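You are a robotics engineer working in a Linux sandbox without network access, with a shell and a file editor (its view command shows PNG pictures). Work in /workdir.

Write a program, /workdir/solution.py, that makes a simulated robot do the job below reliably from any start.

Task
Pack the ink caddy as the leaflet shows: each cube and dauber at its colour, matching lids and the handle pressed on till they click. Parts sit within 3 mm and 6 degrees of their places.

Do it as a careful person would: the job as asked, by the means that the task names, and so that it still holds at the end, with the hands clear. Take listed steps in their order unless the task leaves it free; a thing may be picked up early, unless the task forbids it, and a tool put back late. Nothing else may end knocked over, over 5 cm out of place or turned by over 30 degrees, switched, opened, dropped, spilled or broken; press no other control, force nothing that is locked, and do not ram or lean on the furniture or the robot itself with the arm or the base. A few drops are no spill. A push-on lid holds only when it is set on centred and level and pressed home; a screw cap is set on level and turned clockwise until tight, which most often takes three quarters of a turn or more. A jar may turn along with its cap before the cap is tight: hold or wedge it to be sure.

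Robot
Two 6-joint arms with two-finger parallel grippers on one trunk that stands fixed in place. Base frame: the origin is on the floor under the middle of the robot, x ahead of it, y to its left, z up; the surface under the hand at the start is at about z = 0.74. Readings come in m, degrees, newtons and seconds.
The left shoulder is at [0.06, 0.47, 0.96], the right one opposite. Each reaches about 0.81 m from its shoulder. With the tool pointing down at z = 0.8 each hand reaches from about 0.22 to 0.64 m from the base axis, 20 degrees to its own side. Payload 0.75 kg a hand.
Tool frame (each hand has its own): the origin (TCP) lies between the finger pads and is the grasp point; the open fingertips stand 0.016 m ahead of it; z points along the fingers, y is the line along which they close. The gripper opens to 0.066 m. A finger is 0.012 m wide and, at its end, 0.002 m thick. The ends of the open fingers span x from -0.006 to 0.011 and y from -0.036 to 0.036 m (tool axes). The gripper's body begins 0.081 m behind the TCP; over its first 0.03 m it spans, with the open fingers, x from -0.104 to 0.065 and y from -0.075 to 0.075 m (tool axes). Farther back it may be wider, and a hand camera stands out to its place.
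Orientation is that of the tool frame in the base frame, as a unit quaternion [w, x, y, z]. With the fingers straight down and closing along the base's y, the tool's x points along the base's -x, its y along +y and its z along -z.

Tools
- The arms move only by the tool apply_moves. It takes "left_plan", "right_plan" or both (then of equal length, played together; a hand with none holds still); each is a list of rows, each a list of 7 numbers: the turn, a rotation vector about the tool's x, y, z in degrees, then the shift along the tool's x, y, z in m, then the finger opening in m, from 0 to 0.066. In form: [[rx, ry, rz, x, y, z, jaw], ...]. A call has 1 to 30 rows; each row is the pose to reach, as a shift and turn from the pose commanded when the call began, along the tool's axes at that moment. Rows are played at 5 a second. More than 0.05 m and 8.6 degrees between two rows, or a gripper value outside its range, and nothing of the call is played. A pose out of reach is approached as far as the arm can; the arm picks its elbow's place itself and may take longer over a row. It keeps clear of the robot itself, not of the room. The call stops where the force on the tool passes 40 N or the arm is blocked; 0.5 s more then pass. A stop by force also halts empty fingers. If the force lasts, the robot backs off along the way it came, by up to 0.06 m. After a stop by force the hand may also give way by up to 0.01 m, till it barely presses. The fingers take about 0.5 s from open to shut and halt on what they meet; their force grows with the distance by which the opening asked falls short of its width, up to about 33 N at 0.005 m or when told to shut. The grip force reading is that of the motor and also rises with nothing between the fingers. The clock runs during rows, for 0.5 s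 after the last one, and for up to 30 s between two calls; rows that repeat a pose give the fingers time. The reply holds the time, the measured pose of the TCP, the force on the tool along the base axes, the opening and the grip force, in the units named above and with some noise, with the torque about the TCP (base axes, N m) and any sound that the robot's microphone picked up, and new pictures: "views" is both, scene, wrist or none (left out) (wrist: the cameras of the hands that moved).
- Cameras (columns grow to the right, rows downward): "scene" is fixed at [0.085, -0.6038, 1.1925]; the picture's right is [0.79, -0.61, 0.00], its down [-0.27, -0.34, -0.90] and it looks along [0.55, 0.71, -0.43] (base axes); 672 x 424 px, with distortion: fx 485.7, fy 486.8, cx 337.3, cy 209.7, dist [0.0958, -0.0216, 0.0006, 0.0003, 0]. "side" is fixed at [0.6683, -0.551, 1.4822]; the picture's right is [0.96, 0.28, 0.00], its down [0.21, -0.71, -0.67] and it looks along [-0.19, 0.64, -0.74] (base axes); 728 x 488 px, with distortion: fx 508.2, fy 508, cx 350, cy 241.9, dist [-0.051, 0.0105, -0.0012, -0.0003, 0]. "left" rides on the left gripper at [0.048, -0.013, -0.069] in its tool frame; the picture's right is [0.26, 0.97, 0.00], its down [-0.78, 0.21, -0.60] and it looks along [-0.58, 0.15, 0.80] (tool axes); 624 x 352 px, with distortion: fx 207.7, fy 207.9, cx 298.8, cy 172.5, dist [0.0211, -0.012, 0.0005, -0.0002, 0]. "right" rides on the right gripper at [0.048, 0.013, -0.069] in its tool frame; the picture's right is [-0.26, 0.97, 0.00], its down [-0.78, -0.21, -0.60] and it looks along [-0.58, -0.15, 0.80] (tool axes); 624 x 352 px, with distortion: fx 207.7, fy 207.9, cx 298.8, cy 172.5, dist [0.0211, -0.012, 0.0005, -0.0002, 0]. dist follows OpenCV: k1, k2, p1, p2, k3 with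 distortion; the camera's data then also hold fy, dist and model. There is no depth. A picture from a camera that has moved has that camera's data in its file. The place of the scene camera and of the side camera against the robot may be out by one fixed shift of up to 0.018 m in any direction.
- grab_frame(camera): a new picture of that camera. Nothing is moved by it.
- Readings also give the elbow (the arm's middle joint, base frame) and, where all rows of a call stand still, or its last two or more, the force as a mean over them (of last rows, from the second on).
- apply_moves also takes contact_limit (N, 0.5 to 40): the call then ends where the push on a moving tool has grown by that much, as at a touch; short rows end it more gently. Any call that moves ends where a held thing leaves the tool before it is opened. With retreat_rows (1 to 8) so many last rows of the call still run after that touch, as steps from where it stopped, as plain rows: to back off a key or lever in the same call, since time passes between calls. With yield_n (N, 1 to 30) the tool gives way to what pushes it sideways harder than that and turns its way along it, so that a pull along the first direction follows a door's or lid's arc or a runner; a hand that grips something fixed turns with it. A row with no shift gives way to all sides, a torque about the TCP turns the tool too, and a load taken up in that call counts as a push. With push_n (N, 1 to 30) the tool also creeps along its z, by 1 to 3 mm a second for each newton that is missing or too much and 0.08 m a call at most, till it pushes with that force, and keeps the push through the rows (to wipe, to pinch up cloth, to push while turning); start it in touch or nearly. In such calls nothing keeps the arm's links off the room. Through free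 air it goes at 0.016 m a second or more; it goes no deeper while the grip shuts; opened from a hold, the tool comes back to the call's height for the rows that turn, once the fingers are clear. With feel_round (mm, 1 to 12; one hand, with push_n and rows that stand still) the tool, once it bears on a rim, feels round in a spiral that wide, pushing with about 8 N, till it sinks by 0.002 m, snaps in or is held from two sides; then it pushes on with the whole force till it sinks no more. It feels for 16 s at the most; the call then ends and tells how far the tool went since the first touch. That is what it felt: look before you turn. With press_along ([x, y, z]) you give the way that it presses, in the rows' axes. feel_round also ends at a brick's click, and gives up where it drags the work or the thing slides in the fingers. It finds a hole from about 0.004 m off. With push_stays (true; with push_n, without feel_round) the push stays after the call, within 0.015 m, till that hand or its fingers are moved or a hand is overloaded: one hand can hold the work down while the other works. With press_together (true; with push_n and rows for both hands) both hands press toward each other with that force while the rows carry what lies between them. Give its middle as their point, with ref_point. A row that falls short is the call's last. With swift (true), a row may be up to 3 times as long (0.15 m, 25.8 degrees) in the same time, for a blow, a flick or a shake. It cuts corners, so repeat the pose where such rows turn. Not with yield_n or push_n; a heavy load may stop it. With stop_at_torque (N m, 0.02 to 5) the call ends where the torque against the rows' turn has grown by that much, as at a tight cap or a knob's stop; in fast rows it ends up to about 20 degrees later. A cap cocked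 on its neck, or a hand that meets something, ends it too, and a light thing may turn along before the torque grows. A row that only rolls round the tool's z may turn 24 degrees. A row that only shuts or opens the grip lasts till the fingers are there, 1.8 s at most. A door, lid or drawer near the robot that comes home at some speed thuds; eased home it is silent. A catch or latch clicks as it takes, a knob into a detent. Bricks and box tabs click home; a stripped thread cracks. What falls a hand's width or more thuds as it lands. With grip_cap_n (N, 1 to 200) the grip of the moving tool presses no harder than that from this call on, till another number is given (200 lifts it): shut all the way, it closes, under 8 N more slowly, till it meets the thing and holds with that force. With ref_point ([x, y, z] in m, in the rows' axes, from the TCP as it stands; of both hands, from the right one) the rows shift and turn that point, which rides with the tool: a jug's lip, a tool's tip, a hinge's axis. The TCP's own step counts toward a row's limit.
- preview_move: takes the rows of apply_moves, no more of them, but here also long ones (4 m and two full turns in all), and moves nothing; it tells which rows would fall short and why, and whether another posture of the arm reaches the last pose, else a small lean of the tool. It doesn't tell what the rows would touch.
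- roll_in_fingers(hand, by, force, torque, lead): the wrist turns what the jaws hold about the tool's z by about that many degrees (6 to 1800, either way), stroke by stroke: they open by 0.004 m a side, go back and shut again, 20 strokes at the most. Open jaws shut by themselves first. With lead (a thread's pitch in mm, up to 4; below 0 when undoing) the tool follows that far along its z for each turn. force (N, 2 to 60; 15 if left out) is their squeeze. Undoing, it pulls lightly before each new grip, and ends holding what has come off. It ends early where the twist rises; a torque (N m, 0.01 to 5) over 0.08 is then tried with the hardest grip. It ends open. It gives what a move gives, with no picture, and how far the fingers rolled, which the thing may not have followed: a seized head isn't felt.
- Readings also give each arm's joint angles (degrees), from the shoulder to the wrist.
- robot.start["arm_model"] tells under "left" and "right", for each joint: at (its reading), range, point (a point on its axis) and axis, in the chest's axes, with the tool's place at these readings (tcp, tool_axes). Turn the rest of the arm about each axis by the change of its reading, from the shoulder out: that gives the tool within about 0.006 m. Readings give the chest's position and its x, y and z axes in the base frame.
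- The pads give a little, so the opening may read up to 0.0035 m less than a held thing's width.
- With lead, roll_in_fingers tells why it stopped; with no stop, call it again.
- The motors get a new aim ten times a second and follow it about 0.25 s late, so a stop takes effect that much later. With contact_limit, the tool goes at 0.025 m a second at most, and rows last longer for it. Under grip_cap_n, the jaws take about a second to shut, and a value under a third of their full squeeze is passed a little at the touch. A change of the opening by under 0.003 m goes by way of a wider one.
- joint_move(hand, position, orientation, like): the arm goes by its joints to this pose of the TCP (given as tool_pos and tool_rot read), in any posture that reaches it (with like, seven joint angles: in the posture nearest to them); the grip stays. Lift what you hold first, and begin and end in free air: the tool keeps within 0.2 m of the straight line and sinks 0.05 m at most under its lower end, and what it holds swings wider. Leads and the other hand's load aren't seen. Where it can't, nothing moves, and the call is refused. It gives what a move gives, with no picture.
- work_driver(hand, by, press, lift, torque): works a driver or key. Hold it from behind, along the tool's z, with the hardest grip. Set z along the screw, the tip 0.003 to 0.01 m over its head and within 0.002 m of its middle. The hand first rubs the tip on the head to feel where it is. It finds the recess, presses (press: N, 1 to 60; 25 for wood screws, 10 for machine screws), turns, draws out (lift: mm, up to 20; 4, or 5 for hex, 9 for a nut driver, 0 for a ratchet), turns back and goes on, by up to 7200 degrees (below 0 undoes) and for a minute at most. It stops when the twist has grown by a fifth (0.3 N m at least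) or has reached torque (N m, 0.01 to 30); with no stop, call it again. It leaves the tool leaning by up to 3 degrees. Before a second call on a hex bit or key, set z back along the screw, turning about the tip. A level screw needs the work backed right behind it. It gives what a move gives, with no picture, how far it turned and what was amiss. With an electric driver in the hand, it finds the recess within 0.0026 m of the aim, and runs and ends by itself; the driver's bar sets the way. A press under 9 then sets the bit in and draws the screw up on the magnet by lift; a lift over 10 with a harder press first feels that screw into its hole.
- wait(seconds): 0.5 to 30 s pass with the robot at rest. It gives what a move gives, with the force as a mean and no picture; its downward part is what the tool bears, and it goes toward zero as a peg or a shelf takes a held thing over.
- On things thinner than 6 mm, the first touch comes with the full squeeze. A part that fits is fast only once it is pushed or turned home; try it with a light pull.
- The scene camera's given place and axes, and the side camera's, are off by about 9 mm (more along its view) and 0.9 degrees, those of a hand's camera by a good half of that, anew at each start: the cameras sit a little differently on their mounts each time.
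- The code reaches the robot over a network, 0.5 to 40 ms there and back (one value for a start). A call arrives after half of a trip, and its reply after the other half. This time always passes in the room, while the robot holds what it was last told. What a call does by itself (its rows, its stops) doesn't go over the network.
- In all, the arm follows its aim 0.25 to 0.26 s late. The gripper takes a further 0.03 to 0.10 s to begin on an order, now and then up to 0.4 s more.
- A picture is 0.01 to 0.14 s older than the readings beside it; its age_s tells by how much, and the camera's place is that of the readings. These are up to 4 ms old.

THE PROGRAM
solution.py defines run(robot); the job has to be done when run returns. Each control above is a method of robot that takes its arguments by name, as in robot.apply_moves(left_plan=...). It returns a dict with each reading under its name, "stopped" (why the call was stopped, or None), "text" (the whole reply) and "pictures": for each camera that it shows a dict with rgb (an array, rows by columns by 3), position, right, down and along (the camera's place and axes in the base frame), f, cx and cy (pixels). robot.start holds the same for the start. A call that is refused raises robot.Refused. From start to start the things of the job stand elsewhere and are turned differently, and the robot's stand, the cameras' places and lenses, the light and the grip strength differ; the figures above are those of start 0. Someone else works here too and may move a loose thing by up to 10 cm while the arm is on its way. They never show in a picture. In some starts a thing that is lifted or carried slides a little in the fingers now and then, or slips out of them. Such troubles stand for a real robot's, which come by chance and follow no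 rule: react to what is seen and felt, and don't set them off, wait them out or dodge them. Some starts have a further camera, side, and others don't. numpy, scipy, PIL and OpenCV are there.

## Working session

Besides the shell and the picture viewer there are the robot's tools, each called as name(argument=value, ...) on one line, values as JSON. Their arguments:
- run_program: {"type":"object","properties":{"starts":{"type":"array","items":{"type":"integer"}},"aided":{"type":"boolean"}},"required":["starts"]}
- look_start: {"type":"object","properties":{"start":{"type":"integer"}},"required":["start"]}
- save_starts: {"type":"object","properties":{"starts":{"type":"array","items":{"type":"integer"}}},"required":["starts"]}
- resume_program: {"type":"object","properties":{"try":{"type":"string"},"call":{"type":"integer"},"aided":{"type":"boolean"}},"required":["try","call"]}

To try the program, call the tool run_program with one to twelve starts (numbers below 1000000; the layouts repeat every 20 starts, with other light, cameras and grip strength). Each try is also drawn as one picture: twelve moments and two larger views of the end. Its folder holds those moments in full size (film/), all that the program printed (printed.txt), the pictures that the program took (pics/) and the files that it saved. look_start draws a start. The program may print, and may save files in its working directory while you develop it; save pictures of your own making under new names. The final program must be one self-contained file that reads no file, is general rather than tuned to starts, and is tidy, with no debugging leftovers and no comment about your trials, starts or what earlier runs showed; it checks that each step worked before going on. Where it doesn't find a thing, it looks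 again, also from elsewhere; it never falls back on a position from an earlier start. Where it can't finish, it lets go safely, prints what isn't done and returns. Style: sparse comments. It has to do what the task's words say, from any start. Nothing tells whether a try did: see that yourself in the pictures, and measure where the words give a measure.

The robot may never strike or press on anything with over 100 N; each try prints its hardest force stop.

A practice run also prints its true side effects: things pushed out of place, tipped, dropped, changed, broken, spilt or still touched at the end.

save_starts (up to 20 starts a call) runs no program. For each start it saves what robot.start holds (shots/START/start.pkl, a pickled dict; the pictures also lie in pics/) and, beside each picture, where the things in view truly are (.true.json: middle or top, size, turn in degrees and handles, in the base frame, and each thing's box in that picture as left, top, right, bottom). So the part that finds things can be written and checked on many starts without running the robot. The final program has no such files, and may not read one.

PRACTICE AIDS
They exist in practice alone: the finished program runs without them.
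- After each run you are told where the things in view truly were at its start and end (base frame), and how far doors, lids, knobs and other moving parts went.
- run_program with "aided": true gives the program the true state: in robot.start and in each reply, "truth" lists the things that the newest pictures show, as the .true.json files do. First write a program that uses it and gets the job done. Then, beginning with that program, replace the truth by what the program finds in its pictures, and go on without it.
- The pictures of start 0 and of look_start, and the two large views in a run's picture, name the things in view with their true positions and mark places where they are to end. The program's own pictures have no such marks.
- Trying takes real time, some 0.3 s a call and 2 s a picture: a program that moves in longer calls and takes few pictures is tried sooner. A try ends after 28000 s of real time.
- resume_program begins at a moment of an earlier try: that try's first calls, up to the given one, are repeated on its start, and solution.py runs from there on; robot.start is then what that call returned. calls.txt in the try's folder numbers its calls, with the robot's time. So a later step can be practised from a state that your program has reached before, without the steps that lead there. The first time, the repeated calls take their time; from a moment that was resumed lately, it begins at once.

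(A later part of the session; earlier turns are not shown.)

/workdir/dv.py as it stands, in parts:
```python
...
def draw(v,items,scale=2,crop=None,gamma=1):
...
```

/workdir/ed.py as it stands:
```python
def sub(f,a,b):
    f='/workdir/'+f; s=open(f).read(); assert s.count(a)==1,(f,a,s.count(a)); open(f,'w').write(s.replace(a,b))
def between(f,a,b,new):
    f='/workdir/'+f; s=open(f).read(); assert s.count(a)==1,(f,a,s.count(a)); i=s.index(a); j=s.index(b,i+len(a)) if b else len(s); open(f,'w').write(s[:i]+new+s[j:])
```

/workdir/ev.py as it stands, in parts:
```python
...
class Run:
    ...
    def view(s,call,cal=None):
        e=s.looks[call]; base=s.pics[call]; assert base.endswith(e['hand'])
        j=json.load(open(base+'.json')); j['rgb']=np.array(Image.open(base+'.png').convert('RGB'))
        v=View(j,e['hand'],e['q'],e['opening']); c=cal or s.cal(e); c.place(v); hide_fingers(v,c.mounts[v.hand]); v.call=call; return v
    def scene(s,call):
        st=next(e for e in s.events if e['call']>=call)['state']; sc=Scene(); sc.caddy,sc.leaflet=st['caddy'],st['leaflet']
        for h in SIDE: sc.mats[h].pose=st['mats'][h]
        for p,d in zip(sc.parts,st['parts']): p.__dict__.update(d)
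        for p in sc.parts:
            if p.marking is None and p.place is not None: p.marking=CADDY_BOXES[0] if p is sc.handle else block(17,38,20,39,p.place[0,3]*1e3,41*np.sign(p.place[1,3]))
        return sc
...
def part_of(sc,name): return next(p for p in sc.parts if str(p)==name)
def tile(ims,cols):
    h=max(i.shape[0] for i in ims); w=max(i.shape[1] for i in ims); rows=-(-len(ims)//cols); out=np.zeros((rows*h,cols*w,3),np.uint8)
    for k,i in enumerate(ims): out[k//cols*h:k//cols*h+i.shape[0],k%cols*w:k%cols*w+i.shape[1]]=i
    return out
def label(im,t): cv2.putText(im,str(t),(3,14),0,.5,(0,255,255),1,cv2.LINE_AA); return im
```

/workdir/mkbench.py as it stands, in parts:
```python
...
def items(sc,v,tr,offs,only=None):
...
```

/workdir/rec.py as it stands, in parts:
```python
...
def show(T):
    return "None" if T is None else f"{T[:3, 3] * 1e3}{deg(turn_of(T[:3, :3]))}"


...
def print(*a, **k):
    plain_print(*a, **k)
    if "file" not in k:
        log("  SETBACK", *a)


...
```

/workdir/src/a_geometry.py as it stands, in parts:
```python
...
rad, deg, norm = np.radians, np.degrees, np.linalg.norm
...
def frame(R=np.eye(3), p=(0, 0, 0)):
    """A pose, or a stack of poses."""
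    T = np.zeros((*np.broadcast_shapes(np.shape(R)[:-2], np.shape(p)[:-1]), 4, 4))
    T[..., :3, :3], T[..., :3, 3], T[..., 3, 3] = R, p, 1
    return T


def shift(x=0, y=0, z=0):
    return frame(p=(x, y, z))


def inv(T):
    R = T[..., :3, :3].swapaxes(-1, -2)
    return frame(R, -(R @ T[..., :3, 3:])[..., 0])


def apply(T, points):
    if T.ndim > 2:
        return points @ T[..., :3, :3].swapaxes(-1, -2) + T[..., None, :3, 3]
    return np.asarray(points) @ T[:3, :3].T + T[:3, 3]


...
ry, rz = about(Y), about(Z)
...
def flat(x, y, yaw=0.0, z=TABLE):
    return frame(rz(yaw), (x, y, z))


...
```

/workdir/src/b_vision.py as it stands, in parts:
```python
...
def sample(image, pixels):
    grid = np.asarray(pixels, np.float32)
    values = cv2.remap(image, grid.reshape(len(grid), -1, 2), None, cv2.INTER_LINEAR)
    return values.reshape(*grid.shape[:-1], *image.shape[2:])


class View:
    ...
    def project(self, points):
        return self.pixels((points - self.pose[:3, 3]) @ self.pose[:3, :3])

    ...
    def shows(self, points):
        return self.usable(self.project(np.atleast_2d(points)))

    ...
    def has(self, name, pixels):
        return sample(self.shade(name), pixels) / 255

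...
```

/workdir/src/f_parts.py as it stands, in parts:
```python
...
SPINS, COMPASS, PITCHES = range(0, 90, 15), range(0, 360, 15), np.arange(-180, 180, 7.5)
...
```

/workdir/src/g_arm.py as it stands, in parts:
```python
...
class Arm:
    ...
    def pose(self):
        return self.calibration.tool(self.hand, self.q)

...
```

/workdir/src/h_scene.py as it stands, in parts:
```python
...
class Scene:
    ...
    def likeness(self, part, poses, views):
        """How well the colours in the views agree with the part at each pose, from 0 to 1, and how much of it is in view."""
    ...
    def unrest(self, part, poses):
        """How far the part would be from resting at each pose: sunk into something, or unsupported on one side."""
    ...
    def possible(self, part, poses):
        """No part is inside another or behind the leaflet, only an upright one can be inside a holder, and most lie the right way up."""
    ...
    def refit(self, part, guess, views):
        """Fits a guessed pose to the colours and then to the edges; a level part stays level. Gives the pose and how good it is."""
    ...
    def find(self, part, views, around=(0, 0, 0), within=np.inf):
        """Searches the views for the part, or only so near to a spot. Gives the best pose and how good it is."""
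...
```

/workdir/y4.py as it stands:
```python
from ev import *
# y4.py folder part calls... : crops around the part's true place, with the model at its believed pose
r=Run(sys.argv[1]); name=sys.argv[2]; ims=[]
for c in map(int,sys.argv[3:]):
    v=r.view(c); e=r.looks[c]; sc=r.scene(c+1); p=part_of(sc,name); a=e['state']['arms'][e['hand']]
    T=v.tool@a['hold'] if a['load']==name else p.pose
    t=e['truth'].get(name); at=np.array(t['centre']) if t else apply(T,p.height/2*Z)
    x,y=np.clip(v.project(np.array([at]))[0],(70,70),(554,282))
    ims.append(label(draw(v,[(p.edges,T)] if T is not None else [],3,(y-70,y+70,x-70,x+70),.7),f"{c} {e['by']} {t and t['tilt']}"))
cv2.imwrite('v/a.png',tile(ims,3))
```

```bash
cd /workdir && show(){ awk -v a=$2 -v b=$3 '$1>=a && $1<=b' runs/$1/log.txt | cut -c1-190; echo; }; show 026_start22 333 400; show 026_start32 393 415; show 026_start37 284 305; show 026_start39 305 325
```

```text
 333  688.6   114     work [0.1 0.2 8.6][-0.  -0.1  0.1] [0.4, -1.0, 5.1]
 334  690.4   114     work [-0.1  0.1 -0.5][-0.3 -0.2  0.1] [2.5, -4.1, 4.6]
 338  694.4   114     seatfit red dauber 0.51 [ 0.2 -0.2 -0.6][ 0.3 -0.3  0. ]
 338  694.4   114     packed red dauber err [3.4 2.9 0. ] tilt 0/0
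 338  694.4   114 advance orange dauber 1 caddy [331.3  10.6]
 338  694.4   119   move orange dauber left pitch 105.0 open 29 from [586.  180.8 748.3] tilt 90 lean 15 to [340.  324.  747.8] tilt 90 lean 15
 340  703.2   120     update  [-0.4 -0.8 -0.5][0.6 0.  0. ] err [0.9 5.3 0.7] tilt 90/90 []
 342  705.7   120     close 0.70 [0.  0.4 0.4][-0.2  0.1  0. ] err [1.4 4.9 0.7] tilt 90/90
 344  708.5   120     work miss [ 0.5 -2.   3.7] [4.5, -2.7, 4.3]
 345  709.6   120     work miss [ 1.9 -4.1  5.7] [8.8, -5.3, 9.0]
 345  709.6   120   SETBACK orange dauber, the fingers don't get round it
 347  712.7   120 advance orange dauber 2 caddy [331.3  10.6]
 347  712.7   125   move orange dauber left pitch 105.0 open 29 from [585.4 180.9 748.7] tilt 90 lean 15 to [340.  324.  747.8] tilt 90 lean 15
 349  719.3   126     update  [-0.2  0.1 -0.3][ 0.3  0.  -0. ] err [1.4 5.2 0.8] tilt 90/90 []
 351  722.1   126     close 0.69 [-0.1  0.1  0. ][ 0.2 -0.  -0. ] err [1.3 5.2 0.9] tilt 90/90
 353  725.3   126     work miss [ 2.3 -0.5  3.8] [-7.5, 2.7, 3.6]
 354  726.4   126     work miss [ 2.6 -0.6  6.5] [13.7, -6.4, -1.0]
 354  726.4   126   SETBACK orange dauber, the fingers don't get round it
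 356  729.5   127 advance orange dauber 3 caddy [331.3  10.6]
 356  729.5   131   move orange dauber left pitch 105.0 open 29 from [585.3 181.2 748.9] tilt 90 lean 15 to [340.  324.  747.8] tilt 90 lean 15
 358  735.6   132     update  [-0.3 -0.2 -0.3][-0.4  0.  -0. ] err [1.3 5.4 1.2] tilt 90/90 []
 360  738.5   132     close 0.67 [ 0.  -0.1  0.1][-0.  0. -0.] err [1.2 5.4 1.2] tilt 90/90
 362  741.1   132     work miss [ 1.4 -1.3  3.6] [-11.0, 4.6, 4.7]
 363  742.2   132     work miss [ 2.2 -1.9  6.1] [12.9, -6.1, -1.8]
 363  742.2   132   SETBACK orange dauber, the fingers don't get round it
 365  745.3   132 advance orange dauber 4 caddy [331.3  10.6]
 365  745.3   137   move orange dauber left pitch 105.0 open 29 from [585.2 181.4 749.2] tilt 90 lean 15 to [340.  324.  747.8] tilt 90 lean 15
 367  751.5   138     update  [-0.2 -0.  -0.3][0.5 0.  0. ] err [0.9 5.7 1.5] tilt 90/90 []
 369  754.3   138     close 0.61 [0.1 0.1 0.1][-0.5  0.   0. ] err [1.2 5.6 1.4] tilt 90/90
 371  757.1   138     work miss [ 0.5 -0.8  3.3] [0.3, -0.8, 6.0]
 372  758.2   138     work miss [ 1.9 -2.3  5.1] [6.8, -4.9, 7.8]
 373  759.4   138     gripped 0.0146
 376  767.7   139     held 0.79 [-1.5 -0.2 -0.3][-0.1  1.2 -0.2]
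 378  771.6   139     work miss [-0.8  0.   1.2] [-2.2, 0.7, 13.6]
 381  775.6   139 advance yellow dauber 1 caddy [331.3  10.6]
 381  775.6   140   move yellow dauber left pitch 15.0 open 29 from [572.9 362.2 773.4] tilt 0 lean 15 PACK lean 15
 383  782.1   142     update  [-1.1  1.5 -0.5][ 0. -0.  0.] err [ 0.2  5.  -0. ] tilt 0/0 []
 385  785.0   142     close 0.45 [ 0.3  0.4 -0.3][ 0.  0. -0.] err [ 0.5  5.3 -0.3] tilt 0/0
 387  788.2   142     work miss [-1.2 -0.6 -1.5] [2.1, -0.8, 2.2]
 388  789.5   142     gripped 0.0148
 392  798.9   143     held 0.60 [-2.1  0.2  0.1][-0.4 -0.3  0.1]
 396  804.0   143     settled [-0.4  0.   2.2]
 397  806.2   143     work [ 0.3 -0.1  6.8][ 0.1 -0.3 -0. ] [1.7, -2.9, 3.2]
 398  807.9   143     work [-0.8 -0.1 -0.7][-0.2 -0.1 -0. ] [-2.2, 4.0, 4.5]

 395  769.7   112     seatfit orange dauber 0.51 [ 0.2 -0.   0.5][ 0.3 -0.1 -0. ]
 395  769.7   112     packed orange dauber err [-1.1 -1.4  0. ] tilt 0/0
 395  769.7   112 advance yellow dauber 1 caddy [329.3  43.1]
 395  769.7   113   move yellow dauber left pitch 15.0 open 29 from [597.  349.7 772.9] tilt 0 lean 15 PACK lean 15
 397  776.4   115     update  [ 0.2 -0.5 -0.4][ 0. -0. -0.] err [-1.  -0.8 -0.5] tilt 0/0 []
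 399  779.4   115     close 0.59 [ 0.8  0.2 -0.5][ 0. -0.  0.] err [-0.2 -0.8 -1.1] tilt 0/0
 401  782.9   116     work miss [-0.6  1.1 -2.3] [-3.1, 1.3, 1.0]
 402  784.0   116     work miss [0.2 1.1 2.3] [-2.1, 0.7, -3.6]
 402  784.0   116   SETBACK yellow dauber, the fingers don't get round it
 404  787.1   116 advance yellow dauber 2 caddy [329.3  43.1]
 404  787.1   117   move yellow dauber left pitch 15.0 open 29 from [597.8 349.2 771.9] tilt 0 lean 15 PACK lean 15
 406  789.9   118     update  [-0.   0.  -0.2][-0. -0.  0.] err [-0.2 -0.7 -1.3] tilt 0/0 []
 408  792.8   119     close 0.48 [ 0.2 -0.  -0.1][ 0.  0. -0.] err [-0.1 -0.8 -1.3] tilt 0/0
 410  796.8   119     work miss [-0.2  0.3 -0.5] [2.1, -0.9, 1.9]
 411  798.0   119     gripped 0.0143
 415  807.3   121     held 0.71 [-0.9  0.5  0.4][ 0.   0.6 -0. ]

 286  593.4   104     packed orange lid err [ 5.6  4.8 -0.3] tilt 0/0
 286  593.4   104 advance yellow lid 1 caddy [319.7  -1.4]
 286  593.4   105   move yellow lid right pitch 7.5 open 46 from [ 280.  -160.   745.3] tilt 0 lean 7 PACK lean 7
 288  597.4   105     update  [ 2.9 -0.1  1. ][-0.  -0.1 -0.4] err [7.6 4.3 1.3] tilt 0/0 []
 290  599.1   106     close 0.69 [-0.2  0.3  0.4][-0.  -0.   0.1] err [7.3 4.5 1.7] tilt 0/0
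 292  602.6   106     work miss [-1.2 -1.8 -3. ] [-1.6, -2.8, 1.8]
 293  603.7   106     work miss [-0.   2.   0.7] [-0.7, 0.4, -3.7]
 293  603.7   106   SETBACK yellow lid, the fingers don't get round it
 295  606.8   106 advance yellow lid 2 caddy [319.7  -1.4]
 295  606.8   106   move yellow lid right pitch 7.5 open 46 from [ 282.3 -158.5  746.7] tilt 0 lean 8 PACK lean 7
 297  608.9   106     update  [ 0.  -0.1  0.1][-0.  -0.1  0. ] err [7.3 4.4 1.7] tilt 0/0 []
 299  610.7   107     close 0.71 [-0.   0.2 -0.2][-0. -0. -0.] err [7.2 4.6 1.5] tilt 0/0
 301  614.1   107     work miss [ 0.2 -1.7 -1.7] [-0.5, 0.7, 2.5]
 302  615.7   107     gripped 0.0321
 305  621.4   107     held 0.95 [-0.2 -0.2  0.5][ 0.3  0.3 -0.1]

 307  648.6   139   found green lid [398.5 -95.9 746.1] 
 307  648.6   139   move green lid right pitch 15.0 open 46 from [398.5 -95.9 746.1] tilt 0 lean 15 PACK lean 15
 309  652.5   139     update  [ 4.6  0.3 -0.6][-0.   0.  -0.8]  []
 311  654.3   139     close 0.87 [ 0.5 -0.1 -0.4][-0.  -0.   0.1] 
 313  657.1   139     work miss [-0.1  0.6  4.6] [-4.2, -3.2, 11.1]
 314  658.3   139     work miss [0.1 1.3 7.6] [-6.8, -6.2, 15.5]
 314  658.3   139   SETBACK green lid, the fingers don't get round it
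 316  661.4   139 advance green lid 2 caddy [309.8  33. ]
 316  661.4   140   move green lid right pitch 7.5 open 46 from [400.5 -91.2 745.2] tilt 0 lean 7 PACK lean 7
 318  667.3   141     update  [-2.6 -7.3  0.3][-0. -0.  0.]  ['green lid moved 8']
 320  670.2   142     close 0.62 [ 0.1  0.5 -0.2][-0.  -0.1 -0.1] 
 322  674.4   143     work miss [ 0.4 -0.6 -0.9] [0.5, 1.0, 2.0]
 323  675.5   143     gripped 0.032
```

```bash
cd /workdir && cat > a4.py <<'EOF'
from ev import *
r=Run('026_start22'); ims=[]
for c in (340,342):
    v=r.view(c); sc=r.scene(c+1); p=part_of(sc,'orange dauber'); m=sc.mats['left']
    x,y=v.project(np.array([p.middle]))[0]
    ims.append(label(draw(v,[(p.edges,p.pose),(m.edges,m.pose)],5,(max(0,y-80),y+80,x-90,x+90),.7),c))
    tool=p.pose@p.grasps[list(PITCHES).index(105)]
    print(show(m.pose), show(p.pose))
    print(inv(m.pose)@p.pose)
cv2.imwrite('v/a.png',tile(ims,2))
EOF
OMP_NUM_THREADS=1 python a4.py
```

```text
[529.46 334.57 740.  ] [0.   0.   0.33] [584.77 205.26 748.75] [ 69.01  69.5  -68.97]
[[-0.    1.    0.    0.05]
 [ 0.    0.   -1.   -0.13]
 [-1.   -0.   -0.    0.01]
 [ 0.    0.    0.    1.  ]]
[529.46 334.57 740.  ] [0.   0.   0.33] [585.14 204.86 748.72] [ 68.91  69.64 -68.8 ]
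[[-0.    1.    0.    0.05]
 [ 0.    0.   -1.   -0.13]
 [-1.    0.   -0.    0.01]
 [ 0.    0.    0.    1.  ]]
```

View /workdir/v/a.png

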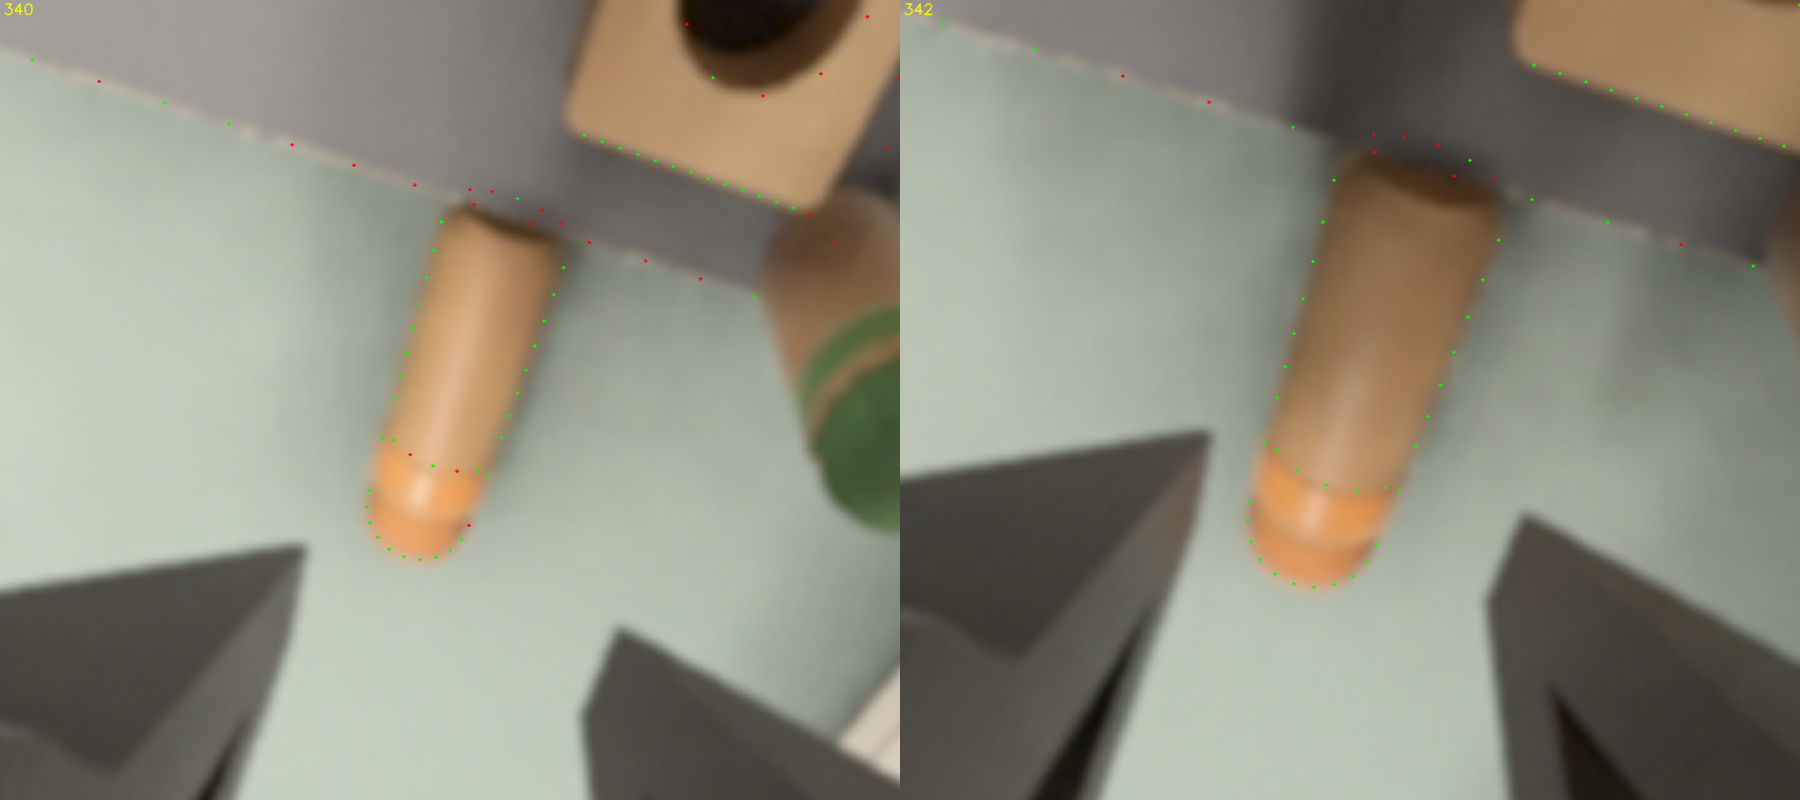

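```bash
cd /workdir && show(){ awk -v a=$2 -v b=$3 '$1>=a && $1<=b' runs/$1/log.txt | cut -c1-190; echo; }; grep dauber runs/026_start22/log.txt | head -7;  show 026_start22 402 500 | head -40; cat > a5.py <<'EOF'
from ev import *
r=Run('026_start22')
last=None
for c,e in r.looks.items():
    t=e['truth'].get('green dauber')
    if t and (t['centre'],t['tilt'])!=last: print(c,t); last=(t['centre'],t['tilt'])
EOF
OMP_NUM_THREADS=1 python a5.py
```

```text
  58  160.5    70    red dauber [657.9 415.1 764.1] 0
  58  160.5    70    orange dauber [586.  180.8 748.3] 90
  58  160.5    70    yellow dauber [573.4 362.8 773.6] 0
  58  160.5    70    green dauber LOST
  58  160.5    70    blue dauber [598.2 435.1 773.4] 0
  58  160.5    70    purple dauber [599.5 314.7 773.4] 0
 154  362.5    89     update  [-0.4 -0.2 -0. ][ 0.  -0.   0.7] err [1.8 4.2 0.9] tilt 0/0 ['purple dauber moved 62']
 402  811.9   144     seatfit yellow dauber 0.58 [ 0.  -0.  -0.3][-0.1 -0.4 -0. ]
 402  811.9   144     packed yellow dauber err [4.  2.1 0. ] tilt 0/0
 402  811.9   144 advance green dauber 1 caddy [331.4  10.3]
 453  931.4   159   SETBACK green dauber, it is not to be seen
 455  934.6   159 advance green dauber 2 caddy [331.4  10.3]

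8 {'name': 'green dauber', 'centre': [0.62, 0.207, 0.773], 'size': [0.016, 0.016, 0.048], 'yaw': 100.0, 'tilt': 0, 'foot_top_z': [0.749, 0.797]}
358 {'name': 'green dauber', 'centre': [0.62, 0.208, 0.773], 'size': [0.016, 0.016, 0.048], 'yaw': 100.0, 'tilt': 0, 'foot_top_z': [0.749, 0.797]}
376 {'name': 'green dauber', 'centre': [0.62, 0.209, 0.773], 'size': [0.016, 0.016, 0.048], 'yaw': 98.0, 'tilt': 0, 'foot_top_z': [0.749, 0.797]}
522 {'name': 'green dauber', 'centre': [0.31, 0.037, 0.812], 'size': [0.016, 0.016, 0.048], 'yaw': 119.0, 'tilt': 1, 'foot_top_z': [0.788, 0.836]}
530 {'name': 'green dauber', 'centre': [0.307, 0.063, 0.784], 'size': [0.016, 0.016, 0.048], 'yaw': 119.0, 'tilt': 0, 'foot_top_z': [0.76, 0.808]}
```

```bash
cd /workdir && cat > a6.py <<'EOF'
from ev import *
r=Run('026_start22'); ims=[]
sc=r.scene(402); p=part_of(sc,'green dauber')
cal=r.cal(r.looks[340])
T=flat(.621,.2125,0,.749)
for c in [c for c in r.looks if c in (8,10,30,32,34,36,38,40,340,342) or 402<c<470]:
    v=r.view(c,cal)
    if not v.shows(apply(T,[[0,0,.04]]))[0]: continue
    if norm(v.pose[:3,3]-T[:3,3])>.3: continue
    pose,score=sc.refit(p,T,[v])
    lk,sh=sc.likeness(p,pose[None],[v]); 
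    f=sc.find(p,[v])
    print(c,'refit',round(score,2),show(pose),'like',lk,sh,'poss',sc.possible(p,pose[None]),'unrest',sc.unrest(p,pose[None])*1e3,'find',round(f[1],2),f[0] is not None and show(f[0]))
    x,y=np.clip(v.project(apply(T,[[0,0,.024]]))[0],(50,50),(574,302))
    ims.append(label(draw(v,[(p.edges,pose)],3,(y-50,y+50,x-50,x+50),.7),c))
cv2.imwrite('v/a.png',tile(ims,5))
EOF
OMP_NUM_THREADS=1 python a6.py
```

```text
34 refit 0.47 [622.02 212.06 749.07] [ 0.05 -0.01  0.  ] like [0.66] [1.] poss [1.] unrest [0.] find 0.45 [626.39 210.94 739.93] [0.05 0.06 0.  ]
340 refit 0.67 [621.42 212.   748.99] [-0.05  0.01 -0.  ] like [0.89] [1.] poss [1.] unrest [0.] find 0.29 [627.81 208.15 739.81] [ 0.04 -0.03 -0.  ]
342 refit 0.61 [622.5  211.54 748.35] [-0.17  0.05 -0.  ] like [0.88] [1.] poss [1.] unrest [0.01] find 0.26 [629.39 208.54 740.01] [-0.06  0.02 -0.  ]
406 refit 0.57 [621.95 214.43 748.82] [ 0.02 -0.01 -0.  ] like [0.81] [1.] poss [1.] unrest [0.] find 0.39 [629.33 215.93 739.79] [-0.07 -0.02 -0.  ]
412 refit 0.47 [621.8 214.5 748.8] [ 0.   -0.02  0.  ] like [0.7] [1.] poss [1.] unrest [0.] find 0.36 [624.75 211.79 739.99] [0.02 0.06 0.  ]
414 refit 0.54 [621.89 214.35 748.8 ] [ 0.05 -0.06  0.  ] like [0.7] [1.] poss [1.] unrest [0.01] find 0.42 [626.55 213.83 739.93] [-0.02  0.06  0.  ]
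418 refit 0.52 [622.01 214.17 748.59] [-0.03 -0.09  0.  ] like [0.71] [1.] poss [1.] unrest [0.01] find 0.38 [626.28 215.92 739.87] [-0.04  0.07 -0.  ]
432 refit 0.56 [621.48 214.2  748.74] [ 0.01 -0.04 -0.  ] like [0.7] [1.] poss [1.] unrest [0.] find 0.41 [625.73 210.25 739.91] [-0.03  0.03  0.  ]
460 refit 0.51 [621.71 214.22 748.7 ] [ 0.01 -0.05 -0.  ] like [0.7] [1.] poss [1.] unrest [0.] find 0.38 [626.16 214.81 739.8 ] [ 0.    0.04 -0.  ]
464 refit 0.52 [622.33 214.3  748.71] [ 0.01 -0.06  0.  ] like [0.79] [1.] poss [1.] unrest [0.] find 0.44 [627.27 217.12 739.69] [-0.02  0.07  0.  ]
468 refit 0.52 [621.41 214.43 748.72] [ 0.02 -0.07 -0.  ] like [0.69] [1.] poss [1.] unrest [0.01] find 0.4 [625.63 213.29 739.91] [ 0.03 -0.    0.  ]
```

View /workdir/v/a.png

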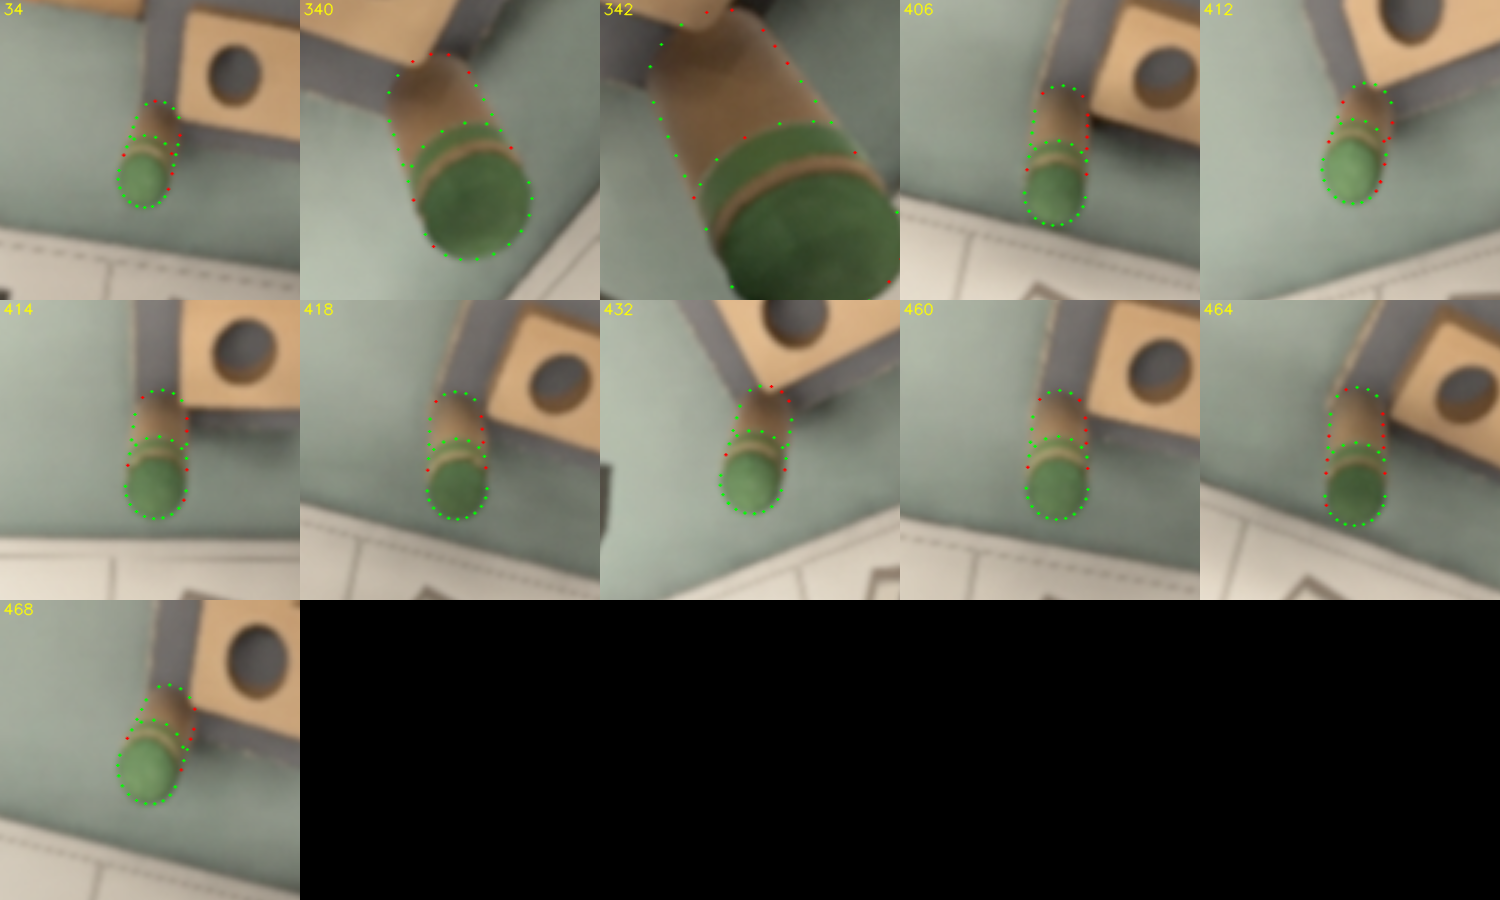

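```bash
cd /workdir && show(){ awk -v a=$2 -v b=$3 '$1>=a && $1<=b' runs/$1/log.txt | cut -c1-190; echo; }; for f in runs/02[456]_*; do echo $f $(awk '$1<70' $f/log.txt 2>/dev/null | grep LOST | grep -v update | awk '{print $4,$5}' | tr '\n' ','); done; show 026_start24 1 80 | grep -v -E "^ +58 .* (cube|lid|dauber) \[" | cut -c1-150 | head -50; show 026_start26 260 330 | head -40
```

```text
runs/024_start20 red dauber,
runs/024_start21
runs/024_start22 green dauber,
runs/024_start23
runs/024_start25
runs/024_start27
runs/024_start35
runs/024_start38
runs/025_start20 red dauber,
runs/025_start24
runs/025_start26
runs/025_start28
runs/025_start29
runs/025_start30
runs/025_start31
runs/025_start32
runs/025_start33
runs/025_start34
runs/025_start37
runs/025_start39
runs/026_start20
runs/026_start22 green dauber,
runs/026_start24
runs/026_start25
runs/026_start26
runs/026_start28
runs/026_start29 purple dauber,
runs/026_start30
runs/026_start32
runs/026_start34
runs/026_start37
runs/026_start39 red cube,orange cube,green cube,blue cube,orange lid,yellow lid,green lid,blue lid,purple lid,red dauber,orange dauber,yellow dauber,green dauber,blue dauber,purple dauber,
   4    3.9     1   fingers left 0.92
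   6    9.2     1   fingers right 0.97
  10   19.2     2     fit sight_caddy 0.92 253 [2.8 1.8 2.2][-1.4 -0.5  0.5]
  13   31.0     3     fit sight_caddy 0.31 94 [-3.   0.2  9.7][ 1.1 -1.8 -1.1]
  15   35.8     3     fit sight_caddy 0.92 235 [-0.3 -6.2 -0.9][-0.1 -3.3 -0.7]
  15   35.8     5   solve 4 rms [0.  0.  0.  0.  0.  0.1] max [0.  0.1 0.  0.  0.  0.1]
  15   35.8     6   caddy [535.   49.6 740. ][  0.    0.  -16.9] {'name': 'weighted ink caddy', 'centre': [0.539, 0.049, 0.756], 'size': [0.2, 0.164, 
  40   80.4    14   solve 20 rms [0.3 0.4 0.2 0.8 0.7 0.7] max [0.7 1.  0.4 2.1 1.8 1.7]
  58  160.6    69    handle [ 617.5 -261.2  794.5] 0
  58  160.6    69 advance red cube 1 caddy [535.2  48.7]
  60  166.9    70     fit follow_caddy 0.25 35 [-0.4 -1.8  0.5][ 0.  -0.2  0.1]
  60  166.9    70     fit follow_caddy 0.21 29 [-0.9 -1.8  0.7][-0.1 -0.3  0.1]
  60  166.9    70     fit follow_caddy 0.12 16 [-1.1 -0.7  2.4][-0.2  0.4  0.5]
  60  166.9    70     fit follow_caddy 0.13 18 [-0.3  1.4  0.6][0.8 0.3 1. ]
  60  166.9    70     fit follow_caddy 0.15 22 [-1.3 -0.6  1.6][0.2 0.3 0.6]
  60  166.9    70     fit follow_caddy 0.21 31 [ 1.5 -1.8  0.4][-0.1 -0.1  0. ]
  60  166.9    70     fit follow_caddy 0.26 37 [1.5 1.5 0.5][ 0.1 -0.3 -0.1]
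  60  166.9    70     fit follow_caddy 0.25 35 [-0.5  3.1  0.5][ 0.1 -0.2  0. ]
  60  166.9    70     fit follow_caddy 0.21 29 [0.7 1.7 0.7][-0.1 -0.4  0. ]
  60  166.9    70     fit follow_caddy 0.25 33 [-1.3 -1.7  0.3][-0.   0.   0.1]
  60  166.9    70     fit follow_caddy 0.15 20 [-1.6 -0.5  0.4][-0.  -0.2  0. ]
  60  166.9    70     fit follow_caddy 0.13 18 [ 2.4 -1.3 -2.9][-0.2 -0.7 -0.4]
  60  166.9    70     fit follow_caddy 0.18 26 [ 0.2 -0.3  0.5][-0.6 -0.2  0. ]
  60  166.9    70     fit follow_caddy 0.36 53 [-1.1 -1.8  0.3][ 0.  -0.1  0.1]
  60  166.9    70     fit follow_caddy 0.14 19 [-0.4 -3.   0.4][-0.1 -0.1  0. ]
  60  166.9    70     fit follow_caddy 0.16 22 [-0.6 -0.2  0.6][ 0.6 -0.4 -0.1]
  60  166.9    70     fit follow_caddy 0.14 18 [-0.2 -2.2  0.1][-1.1  0.3  0.4]
  60  166.9    70   SETBACK red cube, the caddy is not where it was
  64  172.7    70     fit sight_caddy 0.13 38 [ 1.4 -0.4  2.2][ 0.4 -1.6  1.4]
  66  177.4    71     fit sight_caddy 0.07 20 [-0.6  2.9  1.7][-0.9  0.2 -0.4]
  68  180.6    72     fit sight_caddy 0.10 31 [-0.2  3.1  1.9][ 0.1 -0.1  1.5]
  70  183.6    73     fit sight_caddy 0.11 31 [0.2 2.9 2. ][ 0.3 -0.7  1.2]
  72  187.8    74     fit sight_caddy 0.50 145 [ 0.1 -0.5 -0.2][ 0.1  0.4 -0. ]
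  75  200.0    75     fit sight_caddy 0.95 281 [-0.1  0.2 -0.3][-0.1 -0.3 -0. ]
  77  203.9    75     fit sight_caddy 0.94 241 [-0.1  1.4 -0.2][-0.2 -0.1  0. ]
  77  203.9    79   solve 24 rms [ 0.3  0.3  0.2 11.2  0.7  0.6] max [ 0.7  0.9  0.3 54.6  1.8  1.6]
  77  203.9    80   caddy [452.1  65.1 740. ][  0.    0.  -15.4] {'name': 'weighted ink caddy', 'centre': [0.456, 0.065, 0.756], 'size': [0.2, 0.164, 
  77  203.9    80 advance red cube 2 caddy [452.1  65.1]

 262  544.6   100     packed green lid 
 262  544.6   100 advance blue lid 1 caddy [326.4   1.8]
 262  544.6   100   move blue lid right pitch 7.5 open 46 from [ 331.6 -271.2  747.3] tilt 0 lean 8 PACK lean 7
 264  548.6   101     update  [-0.2  0.6 10.7][-180.     0.4   -0. ]  []
 264  548.6   101   SETBACK blue lid, things are not as they were last seen
 266  552.6   101 advance blue lid 2 caddy [326.4   1.8]
 266  552.6   104   move blue lid right pitch 142.5 open 46 from [ 331.  -271.2  747.4] tilt 180 lean -37 to [520.   -5.3 756.4] tilt 90 lean 53
 268  559.1   105     update  [ 0.   0.3 -0.1][-0.  -0.  -0.3]  []
 270  561.2   106     close 0.44 [-0.4 -0.2 -0.2][0. 0. 0.] 
 272  564.9   106     work miss [-0.1 -0.6  0.3] [-4.1, -3.5, 2.9]
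 273  566.0   106     gripped 0.0322
 277  577.6   106     held 0.87 [-0.5  0.2  0.3][ 0.   1.9 -0.2]
 279  581.1   106     work miss [ 1.7 -0.2  1.7] [-9.0, -5.5, 7.0]
 282  585.0   106 advance blue lid 3 caddy [326.4   1.8]
 282  585.0   109   move blue lid left pitch -37.5 open 46 from [520.    0.  756.4] tilt 90 lean 52 to [340. 300. 740.] tilt 0 lean -38
 287  602.6   111     update  [1.1 2.  9.1][178.3   0.1   0. ]  []
 287  602.6   111   SETBACK blue lid, things are not as they were last seen
 289  607.3   111 advance blue lid 4 caddy [326.4   1.8]
 289  607.3   114   move blue lid right pitch -37.5 open 46 from [521.8  -1.5 757.5] tilt 90 lean 52 to [ 340. -300.  740.] tilt 0 lean -38
 294  624.7   115     update  [-0.3  0.1 -2.4][ 1.7 -0.  -0. ]  []
 296  627.6   116     close 0.61 [-0.1  0.2  0.1][ 0.6 -0.1  0.1] 
 298  631.4   116     work miss [ 0.7  0.1 -0.4] [-9.5, -4.7, 3.0]
 299  632.5   116     gripped 0.0322
 303  644.0   118     held 0.47 [4.5 0.5 0.9][-0.1 -2.5 -0.2]
 305  648.0   118     work miss [0.6 1.2 5.1] [-6.3, -5.7, 17.0]
 308  651.9   118 advance purple lid 1 caddy [326.4   1.8]
 308  651.9   118   move purple lid right pitch 7.5 open 46 from [ 503.3 -260.2  757.1] tilt 0 lean 8 PACK lean 7
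 310  657.7   118     update  [-0.8 -0.2  0. ][-0.  -0.  -0.5]  []
 312  659.4   118     close 0.00 [0. 0. 0.][0. 0. 0.] 
 312  659.4   118   SETBACK purple lid, it is not as it seemed
 314  662.7   118 advance purple lid 2 caddy [326.4   1.8]
 322  678.1   123   found purple lid [ 504.2 -329.5  756.9] 
 322  678.1   124   move purple lid right pitch 7.5 open 46 from [ 504.2 -329.5  756.9] tilt 0 lean 8 PACK lean 7
 324  682.5   124     update  [-0.6 -0.2  0.3][-0.  -0.1  0.2]  []
 326  684.8   125     close 0.90 [-0.3 -0.2 -0.2][-0.  -0.   0.2] 
 328  687.6   125     work miss [-0.4  0.7 -0.3] [0.6, -0.3, 2.2]
 329  688.7   125     gripped 0.0324
```

```bash
cd /workdir && show(){ awk -v a=$2 -v b=$3 '$1>=a && $1<=b' runs/$1/log.txt | cut -c1-190; echo; }; show 026_start26 336 375; OMP_NUM_THREADS=1 python y4.py 026_start26 "blue lid" 264 268 270 277 287 294 296 303 $(awk '$1>336 && $1<375 && ($4=="update"||$4=="close"){print $1}' runs/026_start26/log.txt | head -1)
```

```text
 336  702.4   125    HEARD snap STOP None
 336  702.4   125     work [-0.1  0.3 -0.2][-0.1 -0.1  0.1] [1.7, 2.3, 15.8]
 339  707.3   125     packed purple lid 
 339  707.3   125 advance blue lid 5 caddy [326.1   2. ]
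 339  707.3   126   move blue lid right pitch 7.5 open 46 from [ 340.  -300.   745.3] tilt 0 lean 7 PACK lean 7
 341  713.8   126     update  [1.4 2.2 2. ][-0.  -0.1  0.4]  []
 343  715.5   126     close 0.88 [-0.5 -0.2  0.6][-0.1  0.   0.4] 
 345  718.3   126     work miss [-0.3 -0.5  0.3] [1.1, -0.3, 2.3]
 346  719.4   126     gripped 0.032
 350  728.9   127     held 0.91 [0.9 0.  6.5][0.  1.6 0.1]
 353  732.3   127     settled [-0.2  0.2  0.2]
 354  734.3   127     work [-0.6 -0.4  0.5][-0.2 -0.1  0. ] [0.0, 1.1, 7.9]
 355  735.6   127    HEARD snap STOP None
 355  735.6   127     work [-1.5  0.2 -1.3][-0. -0. -0.] [2.4, 2.8, 14.9]
 358  740.0   127     packed blue lid 
 358  740.0   127 inspect
 360  744.7   127     seatfit red lid 0.39 [0.5 0.2 0.3][ 0.1 -0.2  1. ]
 360  744.7   127     not seated red lid None
 360  744.7   127     not seated green lid None
 362  748.8   128     seatfit green lid 0.00 [0. 0. 0.][-0.  0. -0.]
 362  748.8   128     not seated green lid None
 365  761.0   128     not seated green lid False
 367  764.8   128     seatfit green lid 0.19 [-1.  -0.   0.3][-0.  -0.3  0.2]
 367  764.8   128     not seated green lid None
 370  776.5   129     seatfit green lid 0.86 [-0.5  0.6  0.5][ 0.8 -0.3  0. ]
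 370  776.5   129   doubts []
 370  776.5   129 advance red dauber 1 caddy [326.3   2.3]
 370  776.5   129   move red dauber left pitch 15.0 open 29 from [652.6 355.7 765.1] tilt 0 lean 15 PACK lean 15
 373  787.3   131     update  [ 0.3  0.4 -0.1][ 0. -0. -0.] err [-1.   0.   0.9] tilt 0/0 []
 375  790.0   131     close 0.68 [0.3 0.5 0.1][ 0.  0. -0.] err [-0.6  0.4  1. ] tilt 0/0
Traceback (most recent call last):
  File "/workdir/y4.py", line 7, in <module>
    t=e['truth'].get(name); at=np.array(t['centre']) if t else apply(T,p.height/2*Z)
                                                               ~~~~~^^^^^^^^^^^^^^^^
  File "<string>", line 40, in apply
AttributeError: 'NoneType' object has no attribute 'ndim'
```

View /workdir/v/a.png

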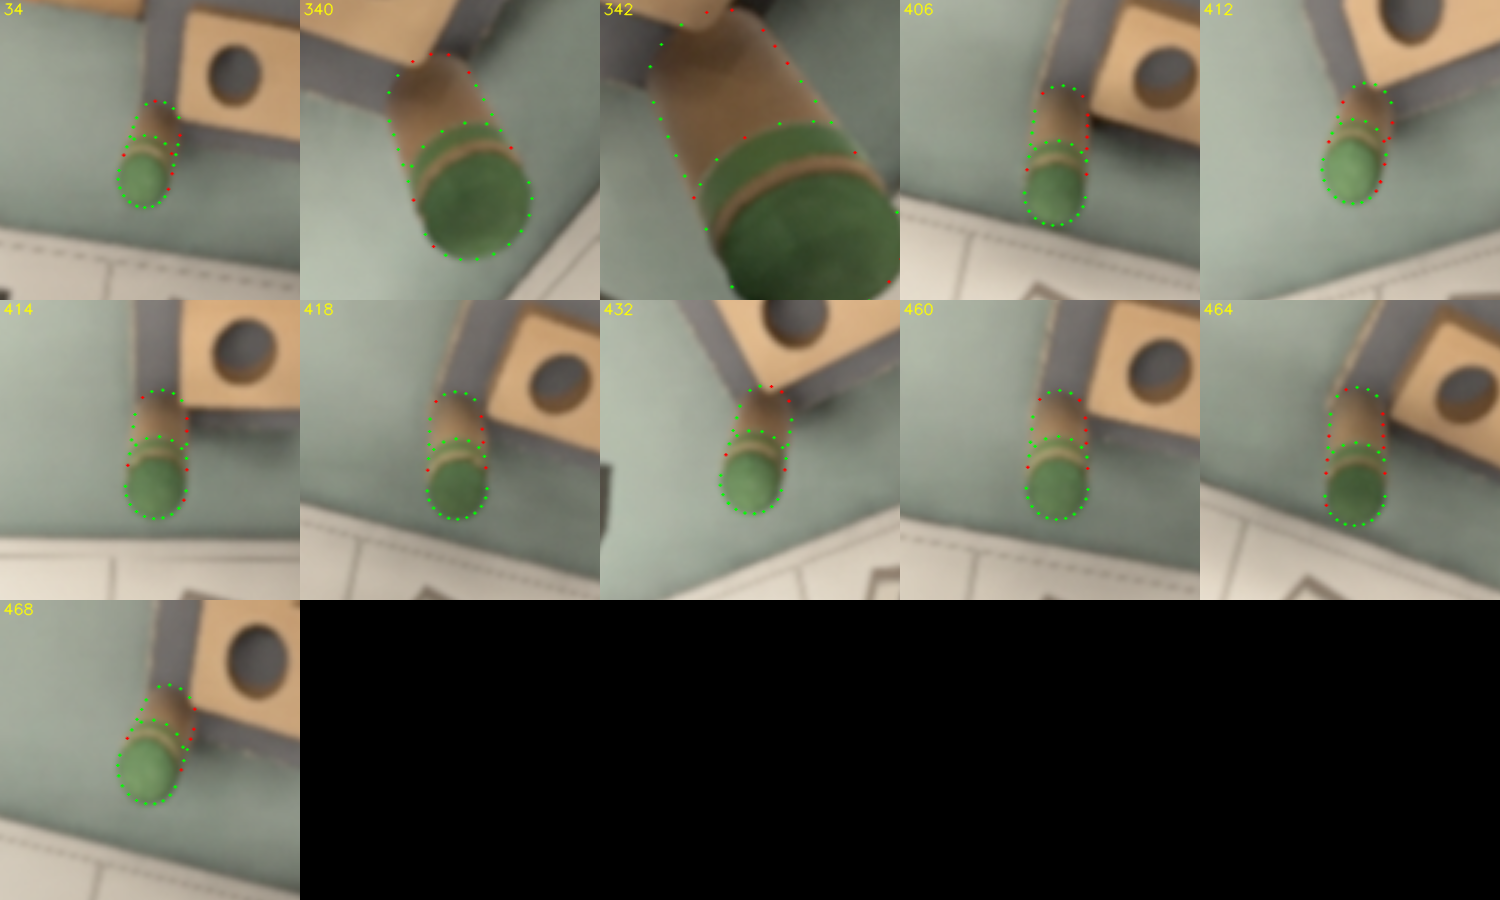

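```bash
cd /workdir && python - <<'EOF'
from ed import *
sub('y4.py',"    T=v.tool@a['hold'] if a['load']==name else p.pose\n","    T=v.tool@a['hold'] if a['load']==name else p.pose if p.pose is not None else part_of(r.scene(c),name).pose\n")
EOF
OMP_NUM_THREADS=1 python y4.py 026_start26 "blue lid" 264 268 270 277 287 294 296 303 341
```

```text
(no output)
```

View /workdir/v/a.png

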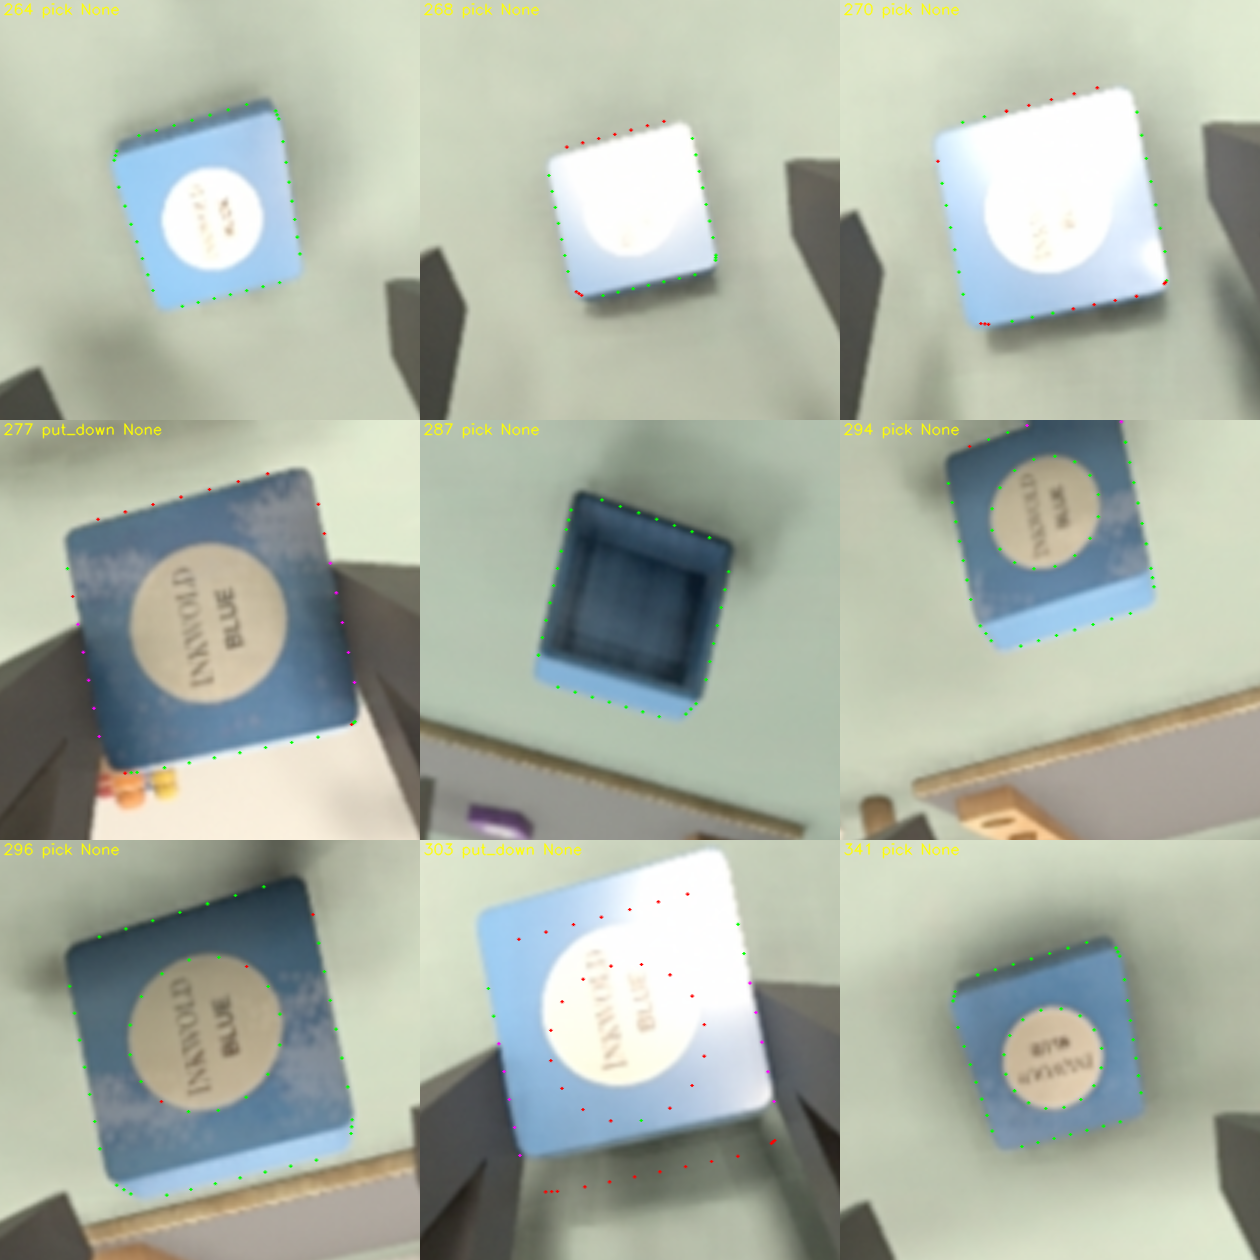

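```bash
cd /workdir && cat > a7.py <<'EOF'
from ev import *
r=Run('026_start26')
for c in (264,268,270,341):
    v=r.view(c); sc=r.scene(c+1); p=part_of(sc,'blue lid')
    P=p.pose if p.pose is not None else part_of(r.scene(c),'blue lid').pose
    up=P if P[2,2]>0 else P@shift(z=p.height)@frame(ry(np.pi)); dn=up@shift(z=p.height)@frame(ry(np.pi))
    px=v.project(apply(up,p.skin['white'][:,:3]))
    print(c,'white',v.white,'label rgb',sample(v.rgb,px).mean(0),'has white',v.has('white',px).mean(),'pale',v.has('pale blue',px).mean())
    for T in (up,dn): print('   ',sc.likeness(p,T[None],[v]),sc.possible(p,T[None]),sc.refit(p,T,[v])[1])
EOF
OMP_NUM_THREADS=1 python a7.py
```

```text
264 white [272.06 244.64 203.75] label rgb [254.82 254.72 253.18] has white 0.0 pale 0.5754901960784313
    (array([0.12]), array([1.])) [1.] 0.2275519658622036
    (array([0.65]), array([1.])) [0.5] 0.5484346165004963
268 white [272.06 244.64 203.75] label rgb [254.8  254.66 252.83] has white 0.0 pale 0.5627450980392157
    (array([0.1]), array([1.])) [1.] 0.10622667488840719
    (array([0.5]), array([1.])) [0.5] 0.3314490658069712
270 white [272.06 244.64 203.75] label rgb [254.67 254.64 254.16] has white 0.0 pale 0.6171568627450981
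    (array([0.08]), array([1.])) [1.] 0.11112267021524727
    (array([0.56]), array([1.])) [0.5] 0.4353072854741467
341 white [272.06 244.64 203.75] label rgb [196.03 171.62 136.75] has white 1.0 pale 0.0
    (array([0.98]), array([1.])) [1.] 0.8988265717078883
    (array([0.42]), array([1.])) [0.5] 0.3914397049406425
```

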